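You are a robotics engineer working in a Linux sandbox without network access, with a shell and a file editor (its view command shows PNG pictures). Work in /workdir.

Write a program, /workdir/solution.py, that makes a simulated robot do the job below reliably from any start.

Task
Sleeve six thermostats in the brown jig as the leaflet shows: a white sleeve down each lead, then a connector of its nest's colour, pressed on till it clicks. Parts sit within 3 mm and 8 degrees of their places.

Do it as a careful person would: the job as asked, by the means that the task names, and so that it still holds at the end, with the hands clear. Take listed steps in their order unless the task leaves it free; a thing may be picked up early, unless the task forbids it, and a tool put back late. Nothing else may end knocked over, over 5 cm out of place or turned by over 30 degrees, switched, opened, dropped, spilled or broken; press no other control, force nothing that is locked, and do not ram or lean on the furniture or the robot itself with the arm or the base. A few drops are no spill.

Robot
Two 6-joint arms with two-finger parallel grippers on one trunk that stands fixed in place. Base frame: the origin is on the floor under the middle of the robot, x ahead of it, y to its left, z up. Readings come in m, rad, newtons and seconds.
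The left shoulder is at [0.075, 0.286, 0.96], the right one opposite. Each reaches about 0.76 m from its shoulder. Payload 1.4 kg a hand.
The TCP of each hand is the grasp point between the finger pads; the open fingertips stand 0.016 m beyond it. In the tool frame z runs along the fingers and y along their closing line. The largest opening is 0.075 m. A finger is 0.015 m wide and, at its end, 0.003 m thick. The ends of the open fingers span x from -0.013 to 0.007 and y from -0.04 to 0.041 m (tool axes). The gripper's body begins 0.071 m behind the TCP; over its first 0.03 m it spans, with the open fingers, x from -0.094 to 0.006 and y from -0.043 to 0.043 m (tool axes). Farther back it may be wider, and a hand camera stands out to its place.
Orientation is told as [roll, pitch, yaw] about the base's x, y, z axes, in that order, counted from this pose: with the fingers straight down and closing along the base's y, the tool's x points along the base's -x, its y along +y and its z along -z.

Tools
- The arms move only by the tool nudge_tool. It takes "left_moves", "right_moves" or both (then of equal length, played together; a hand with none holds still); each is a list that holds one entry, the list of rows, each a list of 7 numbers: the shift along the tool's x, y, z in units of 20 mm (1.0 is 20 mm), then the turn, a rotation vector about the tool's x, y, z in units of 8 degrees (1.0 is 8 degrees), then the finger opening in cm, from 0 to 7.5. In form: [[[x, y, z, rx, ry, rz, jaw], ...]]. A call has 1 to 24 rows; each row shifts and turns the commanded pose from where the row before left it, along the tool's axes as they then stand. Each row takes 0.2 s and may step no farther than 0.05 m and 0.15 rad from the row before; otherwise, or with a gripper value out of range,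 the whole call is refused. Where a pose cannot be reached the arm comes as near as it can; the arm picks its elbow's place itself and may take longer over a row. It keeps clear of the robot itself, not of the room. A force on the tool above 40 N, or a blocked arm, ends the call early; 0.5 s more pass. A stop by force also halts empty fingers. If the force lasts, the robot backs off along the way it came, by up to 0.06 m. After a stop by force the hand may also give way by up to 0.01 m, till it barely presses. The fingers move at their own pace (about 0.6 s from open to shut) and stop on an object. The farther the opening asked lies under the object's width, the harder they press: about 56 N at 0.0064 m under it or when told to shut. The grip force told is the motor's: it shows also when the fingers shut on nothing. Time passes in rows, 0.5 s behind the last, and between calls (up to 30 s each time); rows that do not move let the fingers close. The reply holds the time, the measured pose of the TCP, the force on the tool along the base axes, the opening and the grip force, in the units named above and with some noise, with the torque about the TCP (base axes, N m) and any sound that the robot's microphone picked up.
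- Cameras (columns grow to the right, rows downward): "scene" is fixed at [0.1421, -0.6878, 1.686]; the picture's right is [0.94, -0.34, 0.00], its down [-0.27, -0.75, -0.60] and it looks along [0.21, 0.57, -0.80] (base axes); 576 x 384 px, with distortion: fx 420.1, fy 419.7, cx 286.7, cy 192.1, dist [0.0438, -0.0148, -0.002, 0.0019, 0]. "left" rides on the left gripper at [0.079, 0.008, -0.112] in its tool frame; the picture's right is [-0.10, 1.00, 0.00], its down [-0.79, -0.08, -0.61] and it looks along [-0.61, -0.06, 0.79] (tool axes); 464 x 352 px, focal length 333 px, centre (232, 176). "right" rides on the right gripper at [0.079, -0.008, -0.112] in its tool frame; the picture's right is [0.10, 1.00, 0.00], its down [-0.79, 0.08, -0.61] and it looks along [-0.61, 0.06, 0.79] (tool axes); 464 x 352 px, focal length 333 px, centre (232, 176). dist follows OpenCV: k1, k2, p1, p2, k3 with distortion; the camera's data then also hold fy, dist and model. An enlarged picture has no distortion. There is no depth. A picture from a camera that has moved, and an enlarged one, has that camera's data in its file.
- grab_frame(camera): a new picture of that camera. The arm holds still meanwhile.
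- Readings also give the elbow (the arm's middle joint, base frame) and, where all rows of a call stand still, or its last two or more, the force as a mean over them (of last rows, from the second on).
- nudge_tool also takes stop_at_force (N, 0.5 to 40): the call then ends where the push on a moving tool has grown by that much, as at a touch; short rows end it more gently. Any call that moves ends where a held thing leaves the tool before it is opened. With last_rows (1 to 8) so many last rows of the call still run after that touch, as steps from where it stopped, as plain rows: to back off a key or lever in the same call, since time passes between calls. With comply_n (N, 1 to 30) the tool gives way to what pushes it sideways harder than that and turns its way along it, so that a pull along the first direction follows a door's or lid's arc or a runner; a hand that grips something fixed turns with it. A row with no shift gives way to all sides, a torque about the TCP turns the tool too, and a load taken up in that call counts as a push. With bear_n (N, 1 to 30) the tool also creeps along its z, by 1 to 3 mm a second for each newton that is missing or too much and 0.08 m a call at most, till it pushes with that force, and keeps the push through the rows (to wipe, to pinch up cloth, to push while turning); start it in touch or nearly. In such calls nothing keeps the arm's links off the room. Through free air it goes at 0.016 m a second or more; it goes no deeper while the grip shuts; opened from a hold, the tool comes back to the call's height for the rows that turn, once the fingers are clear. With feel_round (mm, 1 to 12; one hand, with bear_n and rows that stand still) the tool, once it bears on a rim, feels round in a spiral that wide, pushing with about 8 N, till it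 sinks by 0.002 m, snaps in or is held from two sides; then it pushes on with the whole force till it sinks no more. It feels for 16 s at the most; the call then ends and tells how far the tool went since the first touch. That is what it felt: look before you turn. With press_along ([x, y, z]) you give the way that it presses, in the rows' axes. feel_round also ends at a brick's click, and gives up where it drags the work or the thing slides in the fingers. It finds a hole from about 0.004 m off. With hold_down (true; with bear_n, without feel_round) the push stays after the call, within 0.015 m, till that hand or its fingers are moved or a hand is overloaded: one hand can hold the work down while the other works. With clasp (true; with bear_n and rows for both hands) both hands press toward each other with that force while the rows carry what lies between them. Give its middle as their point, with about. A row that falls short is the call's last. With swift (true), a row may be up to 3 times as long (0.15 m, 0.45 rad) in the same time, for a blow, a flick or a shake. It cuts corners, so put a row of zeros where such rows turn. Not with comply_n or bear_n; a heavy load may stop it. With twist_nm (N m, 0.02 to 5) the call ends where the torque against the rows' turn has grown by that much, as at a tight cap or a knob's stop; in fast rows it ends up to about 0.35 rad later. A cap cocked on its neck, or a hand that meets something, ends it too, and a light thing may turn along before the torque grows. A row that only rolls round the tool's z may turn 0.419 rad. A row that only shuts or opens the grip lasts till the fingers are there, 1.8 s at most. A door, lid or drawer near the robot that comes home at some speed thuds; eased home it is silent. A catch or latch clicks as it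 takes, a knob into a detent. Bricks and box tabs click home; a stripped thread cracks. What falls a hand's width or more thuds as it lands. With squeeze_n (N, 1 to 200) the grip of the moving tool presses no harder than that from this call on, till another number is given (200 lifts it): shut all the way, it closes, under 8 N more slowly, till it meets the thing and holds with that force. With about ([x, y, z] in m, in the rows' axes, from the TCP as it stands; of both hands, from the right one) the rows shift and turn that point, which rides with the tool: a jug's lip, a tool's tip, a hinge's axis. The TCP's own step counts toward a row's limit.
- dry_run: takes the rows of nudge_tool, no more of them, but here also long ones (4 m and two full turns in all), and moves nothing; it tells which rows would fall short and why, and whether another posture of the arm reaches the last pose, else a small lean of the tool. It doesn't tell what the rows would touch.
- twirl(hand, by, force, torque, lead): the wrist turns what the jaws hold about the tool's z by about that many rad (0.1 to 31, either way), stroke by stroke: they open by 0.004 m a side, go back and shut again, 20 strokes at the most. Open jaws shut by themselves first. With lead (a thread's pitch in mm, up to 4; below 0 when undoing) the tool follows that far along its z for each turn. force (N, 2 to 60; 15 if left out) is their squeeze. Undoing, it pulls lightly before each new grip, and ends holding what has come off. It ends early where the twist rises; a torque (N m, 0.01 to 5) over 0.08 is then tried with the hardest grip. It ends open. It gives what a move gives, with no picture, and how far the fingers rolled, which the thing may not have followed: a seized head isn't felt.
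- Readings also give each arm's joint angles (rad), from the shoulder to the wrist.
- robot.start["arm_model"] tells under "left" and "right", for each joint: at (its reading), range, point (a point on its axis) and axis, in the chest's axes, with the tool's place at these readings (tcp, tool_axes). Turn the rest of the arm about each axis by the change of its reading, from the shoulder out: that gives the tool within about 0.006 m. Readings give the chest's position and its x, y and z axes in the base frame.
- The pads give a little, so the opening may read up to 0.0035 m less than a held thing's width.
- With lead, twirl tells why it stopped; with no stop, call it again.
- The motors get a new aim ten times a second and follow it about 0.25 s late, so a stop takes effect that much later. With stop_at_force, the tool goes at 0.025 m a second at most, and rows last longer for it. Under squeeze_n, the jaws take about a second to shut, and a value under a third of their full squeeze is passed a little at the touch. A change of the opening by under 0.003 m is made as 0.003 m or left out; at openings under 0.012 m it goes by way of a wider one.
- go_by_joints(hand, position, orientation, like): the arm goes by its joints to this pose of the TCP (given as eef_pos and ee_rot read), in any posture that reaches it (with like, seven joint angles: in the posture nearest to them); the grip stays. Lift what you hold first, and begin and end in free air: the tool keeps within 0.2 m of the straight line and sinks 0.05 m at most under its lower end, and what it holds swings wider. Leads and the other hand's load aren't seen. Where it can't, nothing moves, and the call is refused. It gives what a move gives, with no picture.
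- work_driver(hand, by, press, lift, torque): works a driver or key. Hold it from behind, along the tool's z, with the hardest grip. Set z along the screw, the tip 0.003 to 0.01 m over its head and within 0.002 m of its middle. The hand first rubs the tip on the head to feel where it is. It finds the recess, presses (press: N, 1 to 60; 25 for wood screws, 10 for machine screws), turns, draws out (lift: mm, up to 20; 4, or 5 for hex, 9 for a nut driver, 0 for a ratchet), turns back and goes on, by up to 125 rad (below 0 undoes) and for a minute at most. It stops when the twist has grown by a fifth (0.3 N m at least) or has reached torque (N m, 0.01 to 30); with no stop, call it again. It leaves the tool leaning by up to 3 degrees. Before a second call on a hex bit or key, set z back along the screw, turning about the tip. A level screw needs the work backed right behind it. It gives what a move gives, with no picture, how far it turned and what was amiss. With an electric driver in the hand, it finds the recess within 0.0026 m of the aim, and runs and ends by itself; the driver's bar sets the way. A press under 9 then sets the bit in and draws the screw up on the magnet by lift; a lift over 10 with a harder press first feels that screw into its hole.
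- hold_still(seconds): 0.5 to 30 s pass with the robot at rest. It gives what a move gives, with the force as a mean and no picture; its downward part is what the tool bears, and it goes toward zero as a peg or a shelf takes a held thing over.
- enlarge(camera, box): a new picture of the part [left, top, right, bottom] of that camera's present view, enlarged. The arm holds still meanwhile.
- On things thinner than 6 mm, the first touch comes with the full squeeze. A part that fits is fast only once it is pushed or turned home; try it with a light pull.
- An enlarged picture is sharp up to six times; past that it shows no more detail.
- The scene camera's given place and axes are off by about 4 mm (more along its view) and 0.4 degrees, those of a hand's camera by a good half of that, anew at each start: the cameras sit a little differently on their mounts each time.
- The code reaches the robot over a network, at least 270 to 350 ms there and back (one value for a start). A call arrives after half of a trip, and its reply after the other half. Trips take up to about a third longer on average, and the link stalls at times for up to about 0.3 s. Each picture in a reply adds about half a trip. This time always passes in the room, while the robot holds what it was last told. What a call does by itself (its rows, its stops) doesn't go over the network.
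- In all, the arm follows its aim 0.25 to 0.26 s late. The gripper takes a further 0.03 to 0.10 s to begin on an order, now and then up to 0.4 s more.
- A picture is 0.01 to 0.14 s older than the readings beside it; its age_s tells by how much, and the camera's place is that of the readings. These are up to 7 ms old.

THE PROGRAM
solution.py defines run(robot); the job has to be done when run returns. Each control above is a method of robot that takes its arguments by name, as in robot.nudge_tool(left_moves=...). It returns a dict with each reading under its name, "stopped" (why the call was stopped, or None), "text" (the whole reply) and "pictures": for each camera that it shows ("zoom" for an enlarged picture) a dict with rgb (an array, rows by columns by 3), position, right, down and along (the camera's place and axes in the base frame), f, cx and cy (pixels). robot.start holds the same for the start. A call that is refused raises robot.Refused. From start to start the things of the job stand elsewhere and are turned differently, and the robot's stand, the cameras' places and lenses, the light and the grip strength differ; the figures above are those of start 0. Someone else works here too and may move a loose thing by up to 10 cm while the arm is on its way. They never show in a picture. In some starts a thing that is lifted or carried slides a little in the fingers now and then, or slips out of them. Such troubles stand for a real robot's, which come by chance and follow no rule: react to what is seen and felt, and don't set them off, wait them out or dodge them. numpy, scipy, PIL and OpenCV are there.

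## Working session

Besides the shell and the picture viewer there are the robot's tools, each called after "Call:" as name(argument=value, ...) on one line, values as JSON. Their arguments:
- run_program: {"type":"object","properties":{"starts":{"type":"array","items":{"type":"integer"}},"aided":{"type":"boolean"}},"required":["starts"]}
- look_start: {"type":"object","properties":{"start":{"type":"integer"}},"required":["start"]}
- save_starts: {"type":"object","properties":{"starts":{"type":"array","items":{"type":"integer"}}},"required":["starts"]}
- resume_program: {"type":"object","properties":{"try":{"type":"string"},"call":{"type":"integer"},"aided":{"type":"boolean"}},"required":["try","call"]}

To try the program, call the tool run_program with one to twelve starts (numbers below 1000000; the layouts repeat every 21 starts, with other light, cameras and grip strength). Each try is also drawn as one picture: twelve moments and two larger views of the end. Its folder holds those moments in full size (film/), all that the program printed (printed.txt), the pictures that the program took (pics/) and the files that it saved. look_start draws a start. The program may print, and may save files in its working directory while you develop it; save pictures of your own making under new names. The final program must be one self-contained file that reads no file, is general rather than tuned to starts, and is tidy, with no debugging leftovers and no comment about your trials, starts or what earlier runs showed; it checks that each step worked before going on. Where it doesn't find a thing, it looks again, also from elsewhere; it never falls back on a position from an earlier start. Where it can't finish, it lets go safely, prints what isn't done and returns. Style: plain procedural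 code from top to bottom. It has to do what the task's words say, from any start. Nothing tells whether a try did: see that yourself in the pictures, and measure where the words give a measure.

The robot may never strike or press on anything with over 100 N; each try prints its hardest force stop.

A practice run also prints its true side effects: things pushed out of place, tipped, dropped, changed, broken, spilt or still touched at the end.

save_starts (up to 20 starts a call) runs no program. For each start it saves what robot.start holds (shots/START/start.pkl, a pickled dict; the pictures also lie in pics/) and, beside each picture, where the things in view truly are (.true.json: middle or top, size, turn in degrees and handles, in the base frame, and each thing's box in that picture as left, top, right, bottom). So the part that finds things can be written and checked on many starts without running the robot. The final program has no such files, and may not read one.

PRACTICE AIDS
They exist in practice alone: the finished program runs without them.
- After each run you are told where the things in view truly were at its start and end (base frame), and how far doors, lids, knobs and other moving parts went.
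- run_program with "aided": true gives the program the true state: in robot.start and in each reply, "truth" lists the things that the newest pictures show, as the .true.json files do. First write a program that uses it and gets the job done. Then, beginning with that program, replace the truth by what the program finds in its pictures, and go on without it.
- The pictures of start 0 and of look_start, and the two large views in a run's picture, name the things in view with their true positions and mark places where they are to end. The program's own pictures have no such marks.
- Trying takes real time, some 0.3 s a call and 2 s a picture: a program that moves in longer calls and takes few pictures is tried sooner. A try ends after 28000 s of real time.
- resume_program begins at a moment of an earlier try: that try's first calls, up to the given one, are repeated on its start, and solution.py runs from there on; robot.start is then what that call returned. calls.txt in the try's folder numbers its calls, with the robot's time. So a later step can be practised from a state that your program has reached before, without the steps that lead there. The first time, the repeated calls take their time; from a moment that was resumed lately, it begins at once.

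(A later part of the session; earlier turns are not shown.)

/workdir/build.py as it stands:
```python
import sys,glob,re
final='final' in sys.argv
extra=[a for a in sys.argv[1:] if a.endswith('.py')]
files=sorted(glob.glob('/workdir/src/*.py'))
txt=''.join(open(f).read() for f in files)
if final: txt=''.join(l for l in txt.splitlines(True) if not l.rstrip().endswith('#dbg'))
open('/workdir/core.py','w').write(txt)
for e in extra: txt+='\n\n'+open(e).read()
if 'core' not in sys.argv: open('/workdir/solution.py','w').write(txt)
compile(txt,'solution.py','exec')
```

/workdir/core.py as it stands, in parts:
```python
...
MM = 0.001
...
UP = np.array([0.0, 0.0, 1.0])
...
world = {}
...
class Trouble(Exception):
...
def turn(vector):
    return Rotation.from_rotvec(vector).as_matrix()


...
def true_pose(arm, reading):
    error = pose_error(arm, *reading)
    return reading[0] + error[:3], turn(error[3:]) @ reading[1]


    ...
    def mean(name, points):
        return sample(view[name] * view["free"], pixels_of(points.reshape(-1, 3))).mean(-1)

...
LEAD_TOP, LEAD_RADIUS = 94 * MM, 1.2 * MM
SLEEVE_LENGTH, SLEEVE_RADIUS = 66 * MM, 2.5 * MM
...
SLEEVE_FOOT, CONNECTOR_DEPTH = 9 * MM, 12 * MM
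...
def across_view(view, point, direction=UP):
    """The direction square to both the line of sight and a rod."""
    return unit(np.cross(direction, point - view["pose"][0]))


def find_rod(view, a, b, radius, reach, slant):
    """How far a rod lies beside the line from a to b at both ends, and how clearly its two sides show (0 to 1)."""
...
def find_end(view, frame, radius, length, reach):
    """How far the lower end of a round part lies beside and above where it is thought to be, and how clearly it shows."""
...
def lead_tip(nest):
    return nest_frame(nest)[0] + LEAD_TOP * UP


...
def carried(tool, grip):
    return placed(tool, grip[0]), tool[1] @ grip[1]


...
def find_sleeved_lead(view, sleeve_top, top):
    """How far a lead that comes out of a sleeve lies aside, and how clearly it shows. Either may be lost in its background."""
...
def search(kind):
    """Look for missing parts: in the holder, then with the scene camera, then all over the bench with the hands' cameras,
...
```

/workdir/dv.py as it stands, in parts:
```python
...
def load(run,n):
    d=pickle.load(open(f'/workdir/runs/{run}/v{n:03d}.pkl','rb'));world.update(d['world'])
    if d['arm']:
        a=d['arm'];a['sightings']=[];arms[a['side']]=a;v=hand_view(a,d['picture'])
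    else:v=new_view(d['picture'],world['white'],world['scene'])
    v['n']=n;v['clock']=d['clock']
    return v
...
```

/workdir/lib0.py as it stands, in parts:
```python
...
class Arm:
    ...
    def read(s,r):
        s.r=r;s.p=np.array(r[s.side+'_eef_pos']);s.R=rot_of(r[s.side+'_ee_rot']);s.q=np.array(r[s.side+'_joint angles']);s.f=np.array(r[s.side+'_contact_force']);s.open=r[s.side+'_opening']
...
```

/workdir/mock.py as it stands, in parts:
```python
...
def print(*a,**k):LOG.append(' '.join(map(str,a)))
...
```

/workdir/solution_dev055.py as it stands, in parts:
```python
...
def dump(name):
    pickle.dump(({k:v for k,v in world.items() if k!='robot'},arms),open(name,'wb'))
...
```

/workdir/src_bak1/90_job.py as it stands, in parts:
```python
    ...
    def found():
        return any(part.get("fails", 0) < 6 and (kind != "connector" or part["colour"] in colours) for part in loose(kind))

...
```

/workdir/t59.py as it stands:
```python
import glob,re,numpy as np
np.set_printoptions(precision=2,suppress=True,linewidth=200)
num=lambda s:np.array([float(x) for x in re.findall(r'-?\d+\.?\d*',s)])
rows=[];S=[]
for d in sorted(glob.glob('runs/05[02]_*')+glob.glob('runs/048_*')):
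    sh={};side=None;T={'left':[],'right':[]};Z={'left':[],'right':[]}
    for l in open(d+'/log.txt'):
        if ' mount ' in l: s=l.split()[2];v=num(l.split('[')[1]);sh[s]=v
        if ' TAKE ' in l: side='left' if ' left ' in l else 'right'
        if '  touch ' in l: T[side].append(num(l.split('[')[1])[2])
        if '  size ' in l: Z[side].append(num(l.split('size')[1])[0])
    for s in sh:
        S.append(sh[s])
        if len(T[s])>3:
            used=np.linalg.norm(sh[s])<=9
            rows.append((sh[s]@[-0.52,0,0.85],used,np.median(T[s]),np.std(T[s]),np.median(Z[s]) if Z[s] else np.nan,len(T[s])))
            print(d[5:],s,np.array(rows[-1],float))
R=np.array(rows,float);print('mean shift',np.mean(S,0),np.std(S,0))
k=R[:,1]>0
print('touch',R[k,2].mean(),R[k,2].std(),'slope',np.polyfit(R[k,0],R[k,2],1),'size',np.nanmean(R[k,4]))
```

```bash
cd /workdir && cat ms.py; python3 ms.py 3 1.2 055_8412:291-291 055_8412:293-293 055_8412:297-297 055_8412:341-341 055_8412:343-343 055_8412:377-377; sed -n '/^def across_view/,$p' src/60_parts.py
```

```text
# ms.py cols scale run:n run:a-b ...
import sys
exec(open('/workdir/dv.py').read())
cols=int(sys.argv[1]);sc=float(sys.argv[2]);ims=[]
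for w in sys.argv[3:]:
    if ':' in w:r,w=w.split(':');r=r.replace('_','_start')
    a,b=(w.split('-')+[w])[:2]
    for k in range(int(a),int(b)+1):
        v=load(r,k);ims.append(draw(v,scale=sc*464/v['rgb'].shape[1],flip=bool(v['arm']),gain=float(np.clip(110/np.percentile(v['grey'],70),1,2)),text='%s %d %s t=%.0f'%(r[-2:],k,v['arm']['side'] if v['arm'] else 'scene',v['clock'])))
sheet(ims,cols)
def across_view(view, point, direction=UP):
    """The direction square to both the line of sight and a rod."""
    return unit(np.cross(direction, point - view["pose"][0]))


def find_rod(view, a, b, radius, reach, slant):
    """How far a rod lies beside the line from a to b at both ends, and how clearly its two sides show (0 to 1)."""
    side, pitch = across_view(view, a, b - a), 0.05 * MM
    offsets = np.arange(-int((reach + radius + MM) / pitch), int((reach + radius + MM) / pitch) + 1) * pitch
    stations = np.linspace(0, 1, 60)
    pixels = project(view, a + stations[:, None, None] * (b - a) + offsets[:, None] * side)
    blur = max(0.1 * MM, 0.7 / pixels_per_metre(view, a)) / pitch
    strip = np.log(sample(view["rgb"], pixels) + 15)
    slope = norm(ndimage.gaussian_filter(strip, (1.2, blur, 0), order=(0, 1, 0))) * blur
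    visible = ndimage.minimum_filter((sample(view["free"], pixels) > 0.99) & in_picture(view, pixels), (5, int(6 * blur)))
    edge = slope / (slope + 0.03) * visible
    half = int(round(radius / pitch))
    pair = np.sqrt(np.roll(edge, half, 1) * np.roll(edge, -half, 1))
    usable = (np.roll(visible, half, 1) & np.roll(visible, -half, 1))[:, len(offsets) // 2]
    if usable.sum() < 8:
        return 0.0, 0.0, 0.0
    middle = stations[usable].mean()
    leans = np.arange(-int(slant / (2 * pitch)), int(slant / (2 * pitch)) + 1) * 2 * pitch
    places = np.flatnonzero(abs(offsets) <= reach)
    columns = places + np.round(np.multiply.outer(leans, stations[usable] - middle) / pitch).astype(int)[..., None]
    score = np.take_along_axis(pair[usable][None], columns.clip(0, len(offsets) - 1), 2).mean(1)
    weights = ramp(score, score.max() - 0.02, score.max())
    weights *= abs(places - places[score.max(0).argmax()]) < 0.5 * MM / pitch
    lean, place = weights.sum(1) @ leans / weights.sum(), weights.sum(0) @ offsets[places] / weights.sum()
    return place - middle * lean, place + (1 - middle) * lean, score.max()


def find_end(view, frame, radius, length, reach):
    """How far the lower end of a round part lies beside and above where it is thought to be, and how clearly it shows."""
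    foot, axis = frame[0], frame[1][:, 2]
    side = across_view(view, foot, axis)
    near = np.cross(axis, side) * np.sign(np.cross(axis, side) @ (view["pose"][0] - foot))
    underside = (view["pose"][0] - foot) @ axis < -0.1 * norm(view["pose"][0] - foot)
    angles = np.linspace(-1.3, 1.3, 16)[:, None, None] + np.array([0, 0.01])[:, None]
    arcs = [foot + radius * (np.sin(angles) * side + way * np.cos(angles) * near) for way in ((1, -1) if underside else (1,))]
    flanks = [edge_line(foot + way * radius * side, foot + way * radius * side + reaching * axis, 10)
              for reaching in (length, -4 * MM) for way in (-1, 1)]
    weights = np.r_[np.full(16 * len(arcs), 0.5 / 16 / len(arcs)), np.full(20, 0.5 / 20), np.full(20, -0.15 / 20)]
    pixels = project(view, np.vstack(arcs + flanks))
    along = unit(pixels[:, 1] - pixels[:, 0])
    steps = project(view, foot + MM * np.array([side, axis])) - project(view, foot)
    beside, above = (np.arange(-r, r + 1e-9, 0.15 * MM) for r in reach)
    shifts = grid(beside, above)[..., :2] / MM @ steps
    blur = max(0.8, 0.12 * MM * pixels_per_metre(view, foot))
    image = np.log(view["rgb"] + 15)
    slopes = [ndimage.gaussian_filter(image, (blur, blur, 0), order=order) * blur for order in ((0, 1, 0), (1, 0, 0))]
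    score = 0
    for pixel, way, weight in zip(pixels[:, 0], along, weights):
        slope = norm(sample(slopes[0], pixel + shifts) * way[1] - sample(slopes[1], pixel + shifts) * way[0])
        score = score + weight * slope / (slope + 0.04)
    i, j = np.unravel_index(score.argmax(), score.shape)
    peak = ramp(score, score.max() - 0.04, score.max()) * (norm(grid(beside - beside[i], above - above[j])) < 0.5 * MM)
    return peak.sum(1) @ beside / peak.sum(), peak.sum(0) @ above / peak.sum(), score.max()
```

View /workdir/pics/a.png

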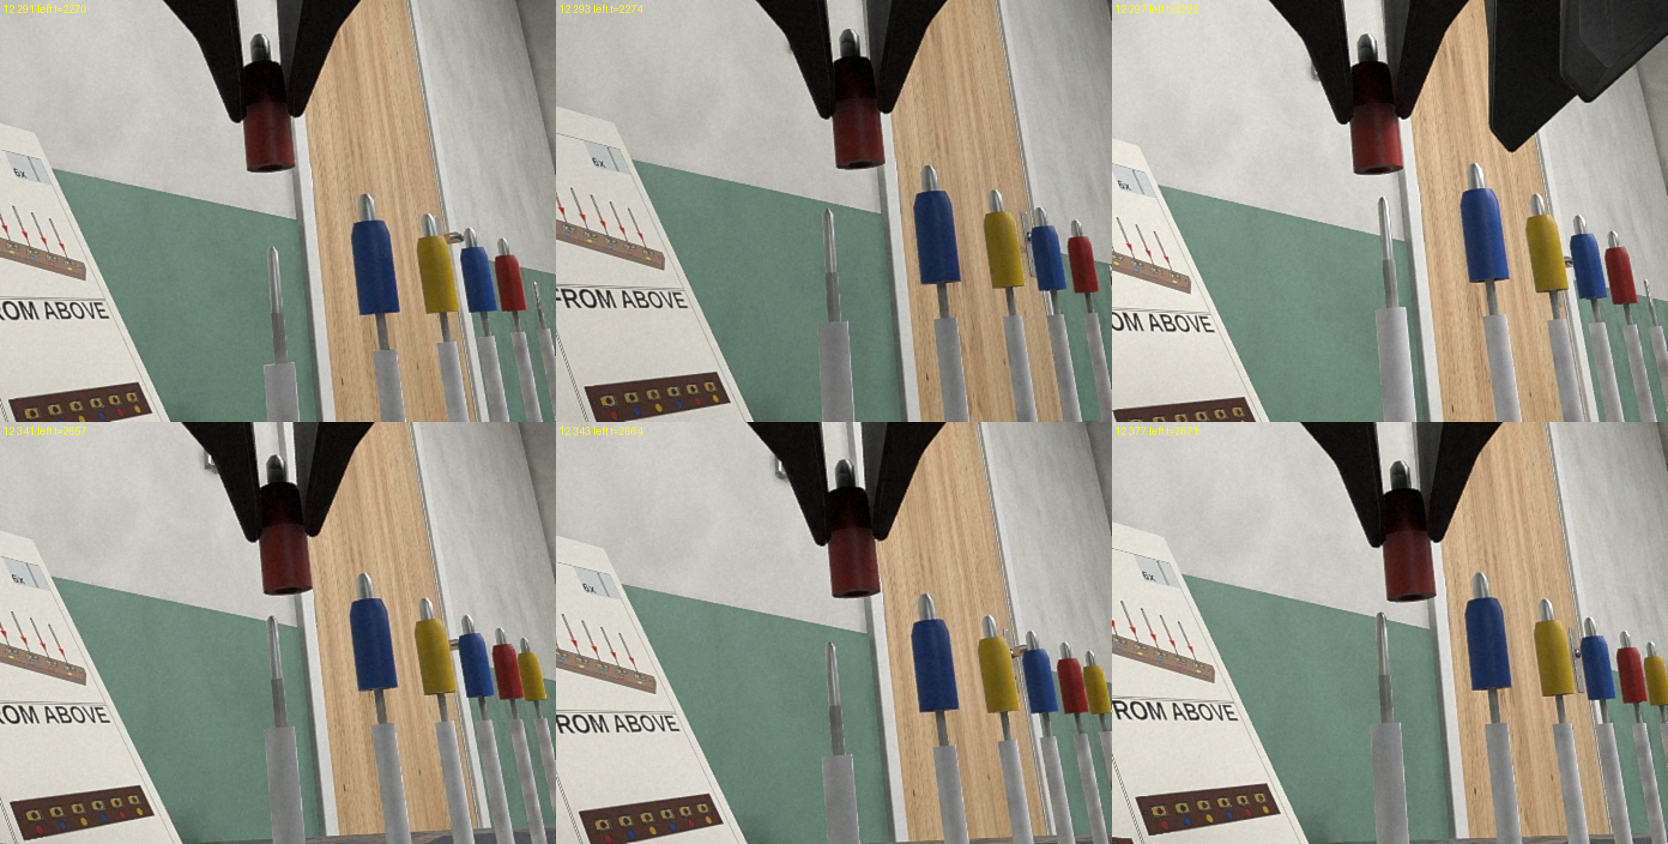

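```bash
cd /workdir && python3 build.py core && cat > t66.py <<'EOF'
exec(open('/workdir/dv.py').read())
import glob,sys,re
log=lambda *a:None
def new_find(view, sleeve_top, top):
    side = across_view(view, top)
    def lead(near, reach):
        _, aside, clear = find_rod(view, sleeve_top + near * side + 1 * MM * UP, top + near * side, LEAD_RADIUS, reach, 0.5 * MM)
        return near + aside, clear
    def sleeve(near, reach):
        _, aside, clear = find_rod(view, sleeve_top + near * side - 30 * MM * UP, sleeve_top + near * side, SLEEVE_RADIUS, reach, 1 * MM)
        return near + aside, clear
    def shoulder(near, reach):
        aside, _, clear = find_end(view, (sleeve_top + near * side, turn([np.pi, 0, 0])), SLEEVE_RADIUS, 8 * MM, (reach, 6 * MM))
        return near - aside, clear
    cues=(lead,sleeve,shoulder)
    finds=[cue(0,6*MM) for cue in cues]
    sets=[[found if cue is first else cue(found[0],1*MM) for cue in cues] for first,found in zip(cues,finds)]
    inner,outer,sh=max(sets,key=lambda s:sum(x[1] for x in s))
    return (inner if inner[1] > min(outer[1], 0.55) else outer),sets
rows=[]
for r in sys.argv[2:]:
    r=r.split('/')[-1];nest=None;prev=''
    for l in open(f'/workdir/runs/{r}/log.txt'):
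        if ' FIT ' in l: nest=int(l.split()[3])
        m=re.search(r'  lead (\d+) (\S+) (\S+)',l)
        if m and 'sleeved' in prev:
            n=int(m.group(1));v=load(r,n);tip=lead_tip(nest)
            part=[p for p in world['parts'] if p.get('held')][0]
            foot=carried(true_pose(v['arm'],v['reading']),part['grip'])[0] if v['arm'] and v['arm']['side']==part['held'] else tip+4*MM*UP
            top=tip+(min(foot[2]-tip[2],0)-2*MM)*UP;st=tip-(LEAD_TOP-SLEEVE_FOOT-SLEEVE_LENGTH)*UP
            old=find_sleeved_lead(v,st,top);t=time.time();new,sets=new_find(v,st,top);t=time.time()-t
            rows.append((r,n,old,new,sets,t))
        prev=l
pickle.dump(rows,open(sys.argv[1],'wb'))
EOF
(python3 t66.py /tmp/a66.pkl runs/055_* & python3 t66.py /tmp/b66.pkl runs/052_* ; wait); python3 - <<'EOF'
import pickle,numpy as np
np.set_printoptions(precision=2,suppress=True,linewidth=220)
R=pickle.load(open('/tmp/a66.pkl','rb'))+pickle.load(open('/tmp/b66.pkl','rb'))
print(len(R),np.mean([r[5] for r in R]))
for r in R:
    if abs(r[2][0]-r[3][0])>0.0005: print(r[0],r[1],'old %.1f %.2f new %.1f %.2f'%(r[2][0]*1e3,r[2][1],r[3][0]*1e3,r[3][1]),' | '.join('%.1f: %.2f %.2f %.2f'%(s[i][0]*1e3,s[0][1],s[1][1],s[2][1]) for i,s in enumerate(r[4])))
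EOF
```

```text
631 0.08693644361904042
055_start8412 291 old -6.1 0.84 new 1.1 0.68 -6.1: 0.84 0.56 0.30 | 1.6: 0.68 0.70 0.67 | 1.7: 0.68 0.70 0.66
055_start8412 297 old -5.0 0.86 new 0.5 0.70 -5.0: 0.86 0.54 0.36 | -3.5: 0.62 0.67 0.42 | 1.0: 0.70 0.64 0.63
055_start8412 301 old -5.9 0.86 new 0.9 0.73 -5.9: 0.86 0.57 0.33 | -2.2: 0.58 0.72 0.48 | 1.3: 0.73 0.63 0.58
055_start8412 303 old -6.0 0.74 new 1.2 0.73 -6.0: 0.74 0.52 0.30 | -2.5: 0.33 0.71 0.44 | 1.5: 0.73 0.61 0.62
055_start8412 307 old -6.0 0.86 new 1.0 0.67 -6.0: 0.86 0.60 0.33 | 1.6: 0.67 0.67 0.66 | 1.7: 0.67 0.72 0.66
055_start8412 339 old -3.6 0.85 new 0.4 0.71 -3.6: 0.85 0.56 0.38 | -4.9: 0.62 0.63 0.38 | 0.7: 0.71 0.57 0.60
055_start8412 341 old -6.1 0.85 new 0.8 0.65 -6.1: 0.85 0.56 0.30 | 1.4: 0.65 0.65 0.59 | 1.4: 0.65 0.67 0.58
055_start8412 347 old -1.6 0.88 new 0.6 0.76 -1.6: 0.88 0.69 0.43 | -2.3: 0.88 0.69 0.43 | 1.0: 0.76 0.64 0.65
055_start8412 349 old -3.5 0.63 new 0.8 0.75 -5.4: 0.86 0.51 0.31 | -3.9: 0.63 0.88 0.46 | 1.2: 0.75 0.65 0.66
055_start8412 353 old -1.4 0.79 new 1.1 0.76 -4.0: 0.86 0.61 0.38 | -2.5: 0.79 0.69 0.44 | 1.5: 0.76 0.64 0.63
055_start8412 355 old -6.0 0.86 new 0.9 0.76 -6.0: 0.86 0.59 0.33 | -2.3: 0.59 0.70 0.47 | 1.3: 0.76 0.64 0.67
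055_start8412 361 old -4.6 0.86 new 0.7 0.69 -4.6: 0.86 0.59 0.35 | 1.3: 0.69 0.71 0.60 | 1.3: 0.69 0.71 0.59
055_start8412 365 old -4.5 0.86 new 0.8 0.70 -4.5: 0.86 0.61 0.36 | 1.4: 0.70 0.73 0.58 | 1.3: 0.70 0.73 0.59
055_start8412 375 old -5.2 0.86 new 0.5 0.65 -5.2: 0.86 0.58 0.38 | -3.9: 0.64 0.73 0.44 | 0.9: 0.65 0.68 0.55
055_start8412 383 old -3.8 0.86 new 1.6 0.71 -3.8: 0.86 0.57 0.40 | -2.3: 0.64 0.68 0.46 | 0.7: 0.71 0.66 0.63
052_start6310 260 old 3.2 0.82 new 0.9 0.73 3.2: 0.82 0.36 0.37 | -4.2: 0.49 0.62 0.35 | 0.8: 0.73 0.61 0.53
```

```bash
cd /workdir && awk '$1>1700 && $1<1815' runs/055_start8417/log.txt | grep -v "lower\|sleeved\|end 2\|end 1" | cut -c1-200 | head -50; echo; awk '$1>1900 && $1<1990' runs/055_start8402/log.txt | grep -v "lower\|sleeved\|end 2\|end 1" | cut -c1-200 | head -30; sed -i 's/^for d in sorted.*/for d in sorted(glob.glob("runs\/055_*")):/; s/<=9/<=14/' t59.py; python3 t59.py | tail -2
```

```text
1704.8     lead 251 1.91 0.8
1704.8     lead 250 -1.25 0.8
1704.8   over 250 part 1.49 -1.85 0.0 0.81
1704.8   over 251 part -0.38 -1.8 0.4 0.88
1704.8   foot [ 0.85  2.15 12.79] [-0.39 -0.05]
1710.9     lead 252 -0.05 0.82
1710.9   over 252 part -1.06 -0.27 0.0 0.81
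1710.9   over 253 part 0.53 -0.02 0.09 0.87
1710.9   foot [ 0.69 -0.87  3.96] [-0.52 -0.18]
1725.6     lead 254 -0.28 0.84
1725.6   over 254 part 0.07 0.54 0.0 0.8
1725.6   over 255 part 0.21 0.42 -0.08 0.88
1725.6   foot [ 0.88 -0.4  -2.72] [-0.44 -0.06]
1725.6 on lead? [ 0.88 -0.4  -2.72] True
1728.7   press 256 7.0 [-0.48  0.42 -5.08] [-0.52  0.16  0.  ] 0.81 [-0.6 -0.4  5.5] 14.44
1731.2   press 257 11.0 [ 0.98  1.17 -6.84] [-0.72  0.22  0.  ] 0.87 [-0.2  0.2 11.3] 26.7
1731.2    TEXT nudge_tool ['heard: snap']
1733.9   press 258 15.0 [ -0.39   0.75 -11.72] [-0.9   0.28  0.  ] 0.81 [ 0.8  0.5 12.7] 35.31
1741.8   unloaded early 2.4
1753.5   verify connector 260 [-0.06 -0.31 -0.3 ] 0.0 0.95 True
1753.5 VERIFIED connector 2 [np.True_]
1760.2   either [262] connector [0.96 0.94] [1.11 0.94]
1760.2 examined connector blue [ 347.45 -183.77  744.5 ] 41.65 0.0 0.96
1760.2 TAKE connector blue right cost 0.0 pitch -15.0 grip [-13.01  -0.    18.86] 20.0
1760.2   hover 7.0
1760.2 TROUBLE: no free way for the left arm
1760.2    TEXT nudge_tool ['left hand out of reach, approached as far as the arm can: row 2 (row 2: the arm would meet the other arm; short by 0.011 m and 0.0 rad)']
1765.3    TEXT nudge_tool ['left hand out of reach, approached as far as the arm can: row 1 (row 1: the arm would meet the other arm; short by 0.006 m and 0.0 rad)']
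1766.3    TEXT nudge_tool ['left hand out of reach, approached as far as the arm can: row 1 (row 1: the arm would meet the other arm; short by 0.006 m and 0.0 rad)']
1767.5    TEXT nudge_tool ['left hand out of reach, approached as far as the arm can: row 1 (row 1: the arm would meet the other arm; short by 0.006 m and 0.0 rad)']
1768.5 off goal left [-0.07  0.27 12.6 ] [0.   0.   0.01]
1768.5 TROUBLE: no free way for the left arm
1768.5    TEXT nudge_tool ['left hand out of reach, approached as far as the arm can: row 1 (row 1: the arm would meet the other arm; short by 0.012 m and 0.0 rad)']
1770.5    TEXT nudge_tool ['left hand out of reach, approached as far as the arm can: row 1 (row 1: the arm would meet the other arm; short by 0.006 m and 0.0 rad)']
1771.5    TEXT nudge_tool ['left hand out of reach, approached as far as the arm can: row 1 (row 1: the arm would meet the other arm; short by 0.006 m and 0.0 rad)']
1772.6    TEXT nudge_tool ['left hand out of reach, approached as far as the arm can: row 1 (row 1: the arm would meet the other arm; short by 0.006 m and 0.0 rad)']
1773.6 off goal left [ 0.08 -0.01 12.39] [0.01 0.02 0.06]
1773.6 TROUBLE: no free way for the left arm
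1773.6    TEXT nudge_tool ['left hand out of reach, approached as far as the arm can: row 1 (row 1: the arm would meet the other arm; short by 0.012 m and 0.0 rad)']
1775.6    TEXT nudge_tool ['left hand out of reach, approached as far as the arm can: row 1 (row 1: the arm would meet the other arm; short by 0.006 m and 0.0 rad)']
1776.7    TEXT nudge_tool ['left hand out of reach, approached as far as the arm can: row 1 (row 1: the arm would meet the other arm; short by 0.006 m and 0.0 rad)']
1777.7    TEXT nudge_tool ['left hand out of reach, approached as far as the arm can: row 1 (row 1: the arm would meet the other arm; short by 0.006 m and 0.0 rad)']
1778.7 off goal left [ 0.07 -0.04 12.2 ] [ 0.   -0.    0.01]
1778.7 TROUBLE: no free way for the left arm
1778.7 TROUBLE: the right hand cannot look there
1786.8   either [264] connector [0.93 0.95] [0.93 1.1 ]
1786.8 examined connector blue [ 219.35 -585.91  744.5 ] -76.88 -0.0 0.95
1786.8 TAKE connector blue right cost 0.0 pitch -15.0 grip [13.01 -0.   18.86] 20.0
1786.8   hover 7.0
1796.2   either [265] connector [0.93 0.9 ] [1.06 0.9 ]

1908.2   verify connector 262 [0.45 0.09 0.2 ] 0.0 0.89 True
1908.2 VERIFIED connector 1 [np.True_]
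1916.8 gone connector blue [ 596.83 -249.58  764.5 ]
1916.8 TROUBLE: a connector is no longer where it was
1919.5 TROUBLE: a connector does not show where it should
1925.2 gone connector blue [ 598.71 -262.92  764.5 ]
1925.2   either [267] connector [0.97 0.9 ] [1.12 0.92]
1925.2 examined connector blue [ 626.97 -265.8   744.5 ] 72.44 0.0 0.97
1931.5   either [269] connector [0.98 0.94] [1.13 0.96]
1931.5 examined connector blue [ 626.52 -267.45  744.5 ] 71.82 0.0 0.98
1931.5 TAKE connector blue right cost 2.57 pitch 15.0 grip [-14.97   3.18  12.14] 20.0
1931.5   hover 7.0
1942.7   either [270] connector [0. 0.] [0.   0.04]
1942.7   size 0.0 0.0
1942.7   line up 270  0.0
1942.7 TROUBLE: the connector is not between the fingers
1951.5   either [272] connector [0.91 0.93] [0.91 1.08]
1951.5 examined connector red [ 523.12 -391.52  744.5 ] -170.98 -0.0 0.93
1961.3   either [274] connector [0.93 0.95] [0.94 1.1 ]
1961.3 examined connector red [ 522.63 -392.76  744.5 ] -170.6 -0.0 0.95
1961.3 TAKE connector red right cost 0.67 pitch 7.5 grip [12.78 -0.   17.2 ] 20.0
1961.3   hover 7.0
1971.8   either [275] connector [0.94 0.9 ] [1.09 0.93]
1971.8   size 4.61 0.99
1971.8   line up 275 [-0.51  0.51  1.76] 0.94
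1985.8   touch [ 0.78  0.2  -1.29]
mean shift [ 0.57 -0.22 -0.33] [2.43 1.35 2.09]
touch 0.4984615384615384 0.7956380715051299 slope [0.09 0.49] size 1.9607692307692308
```

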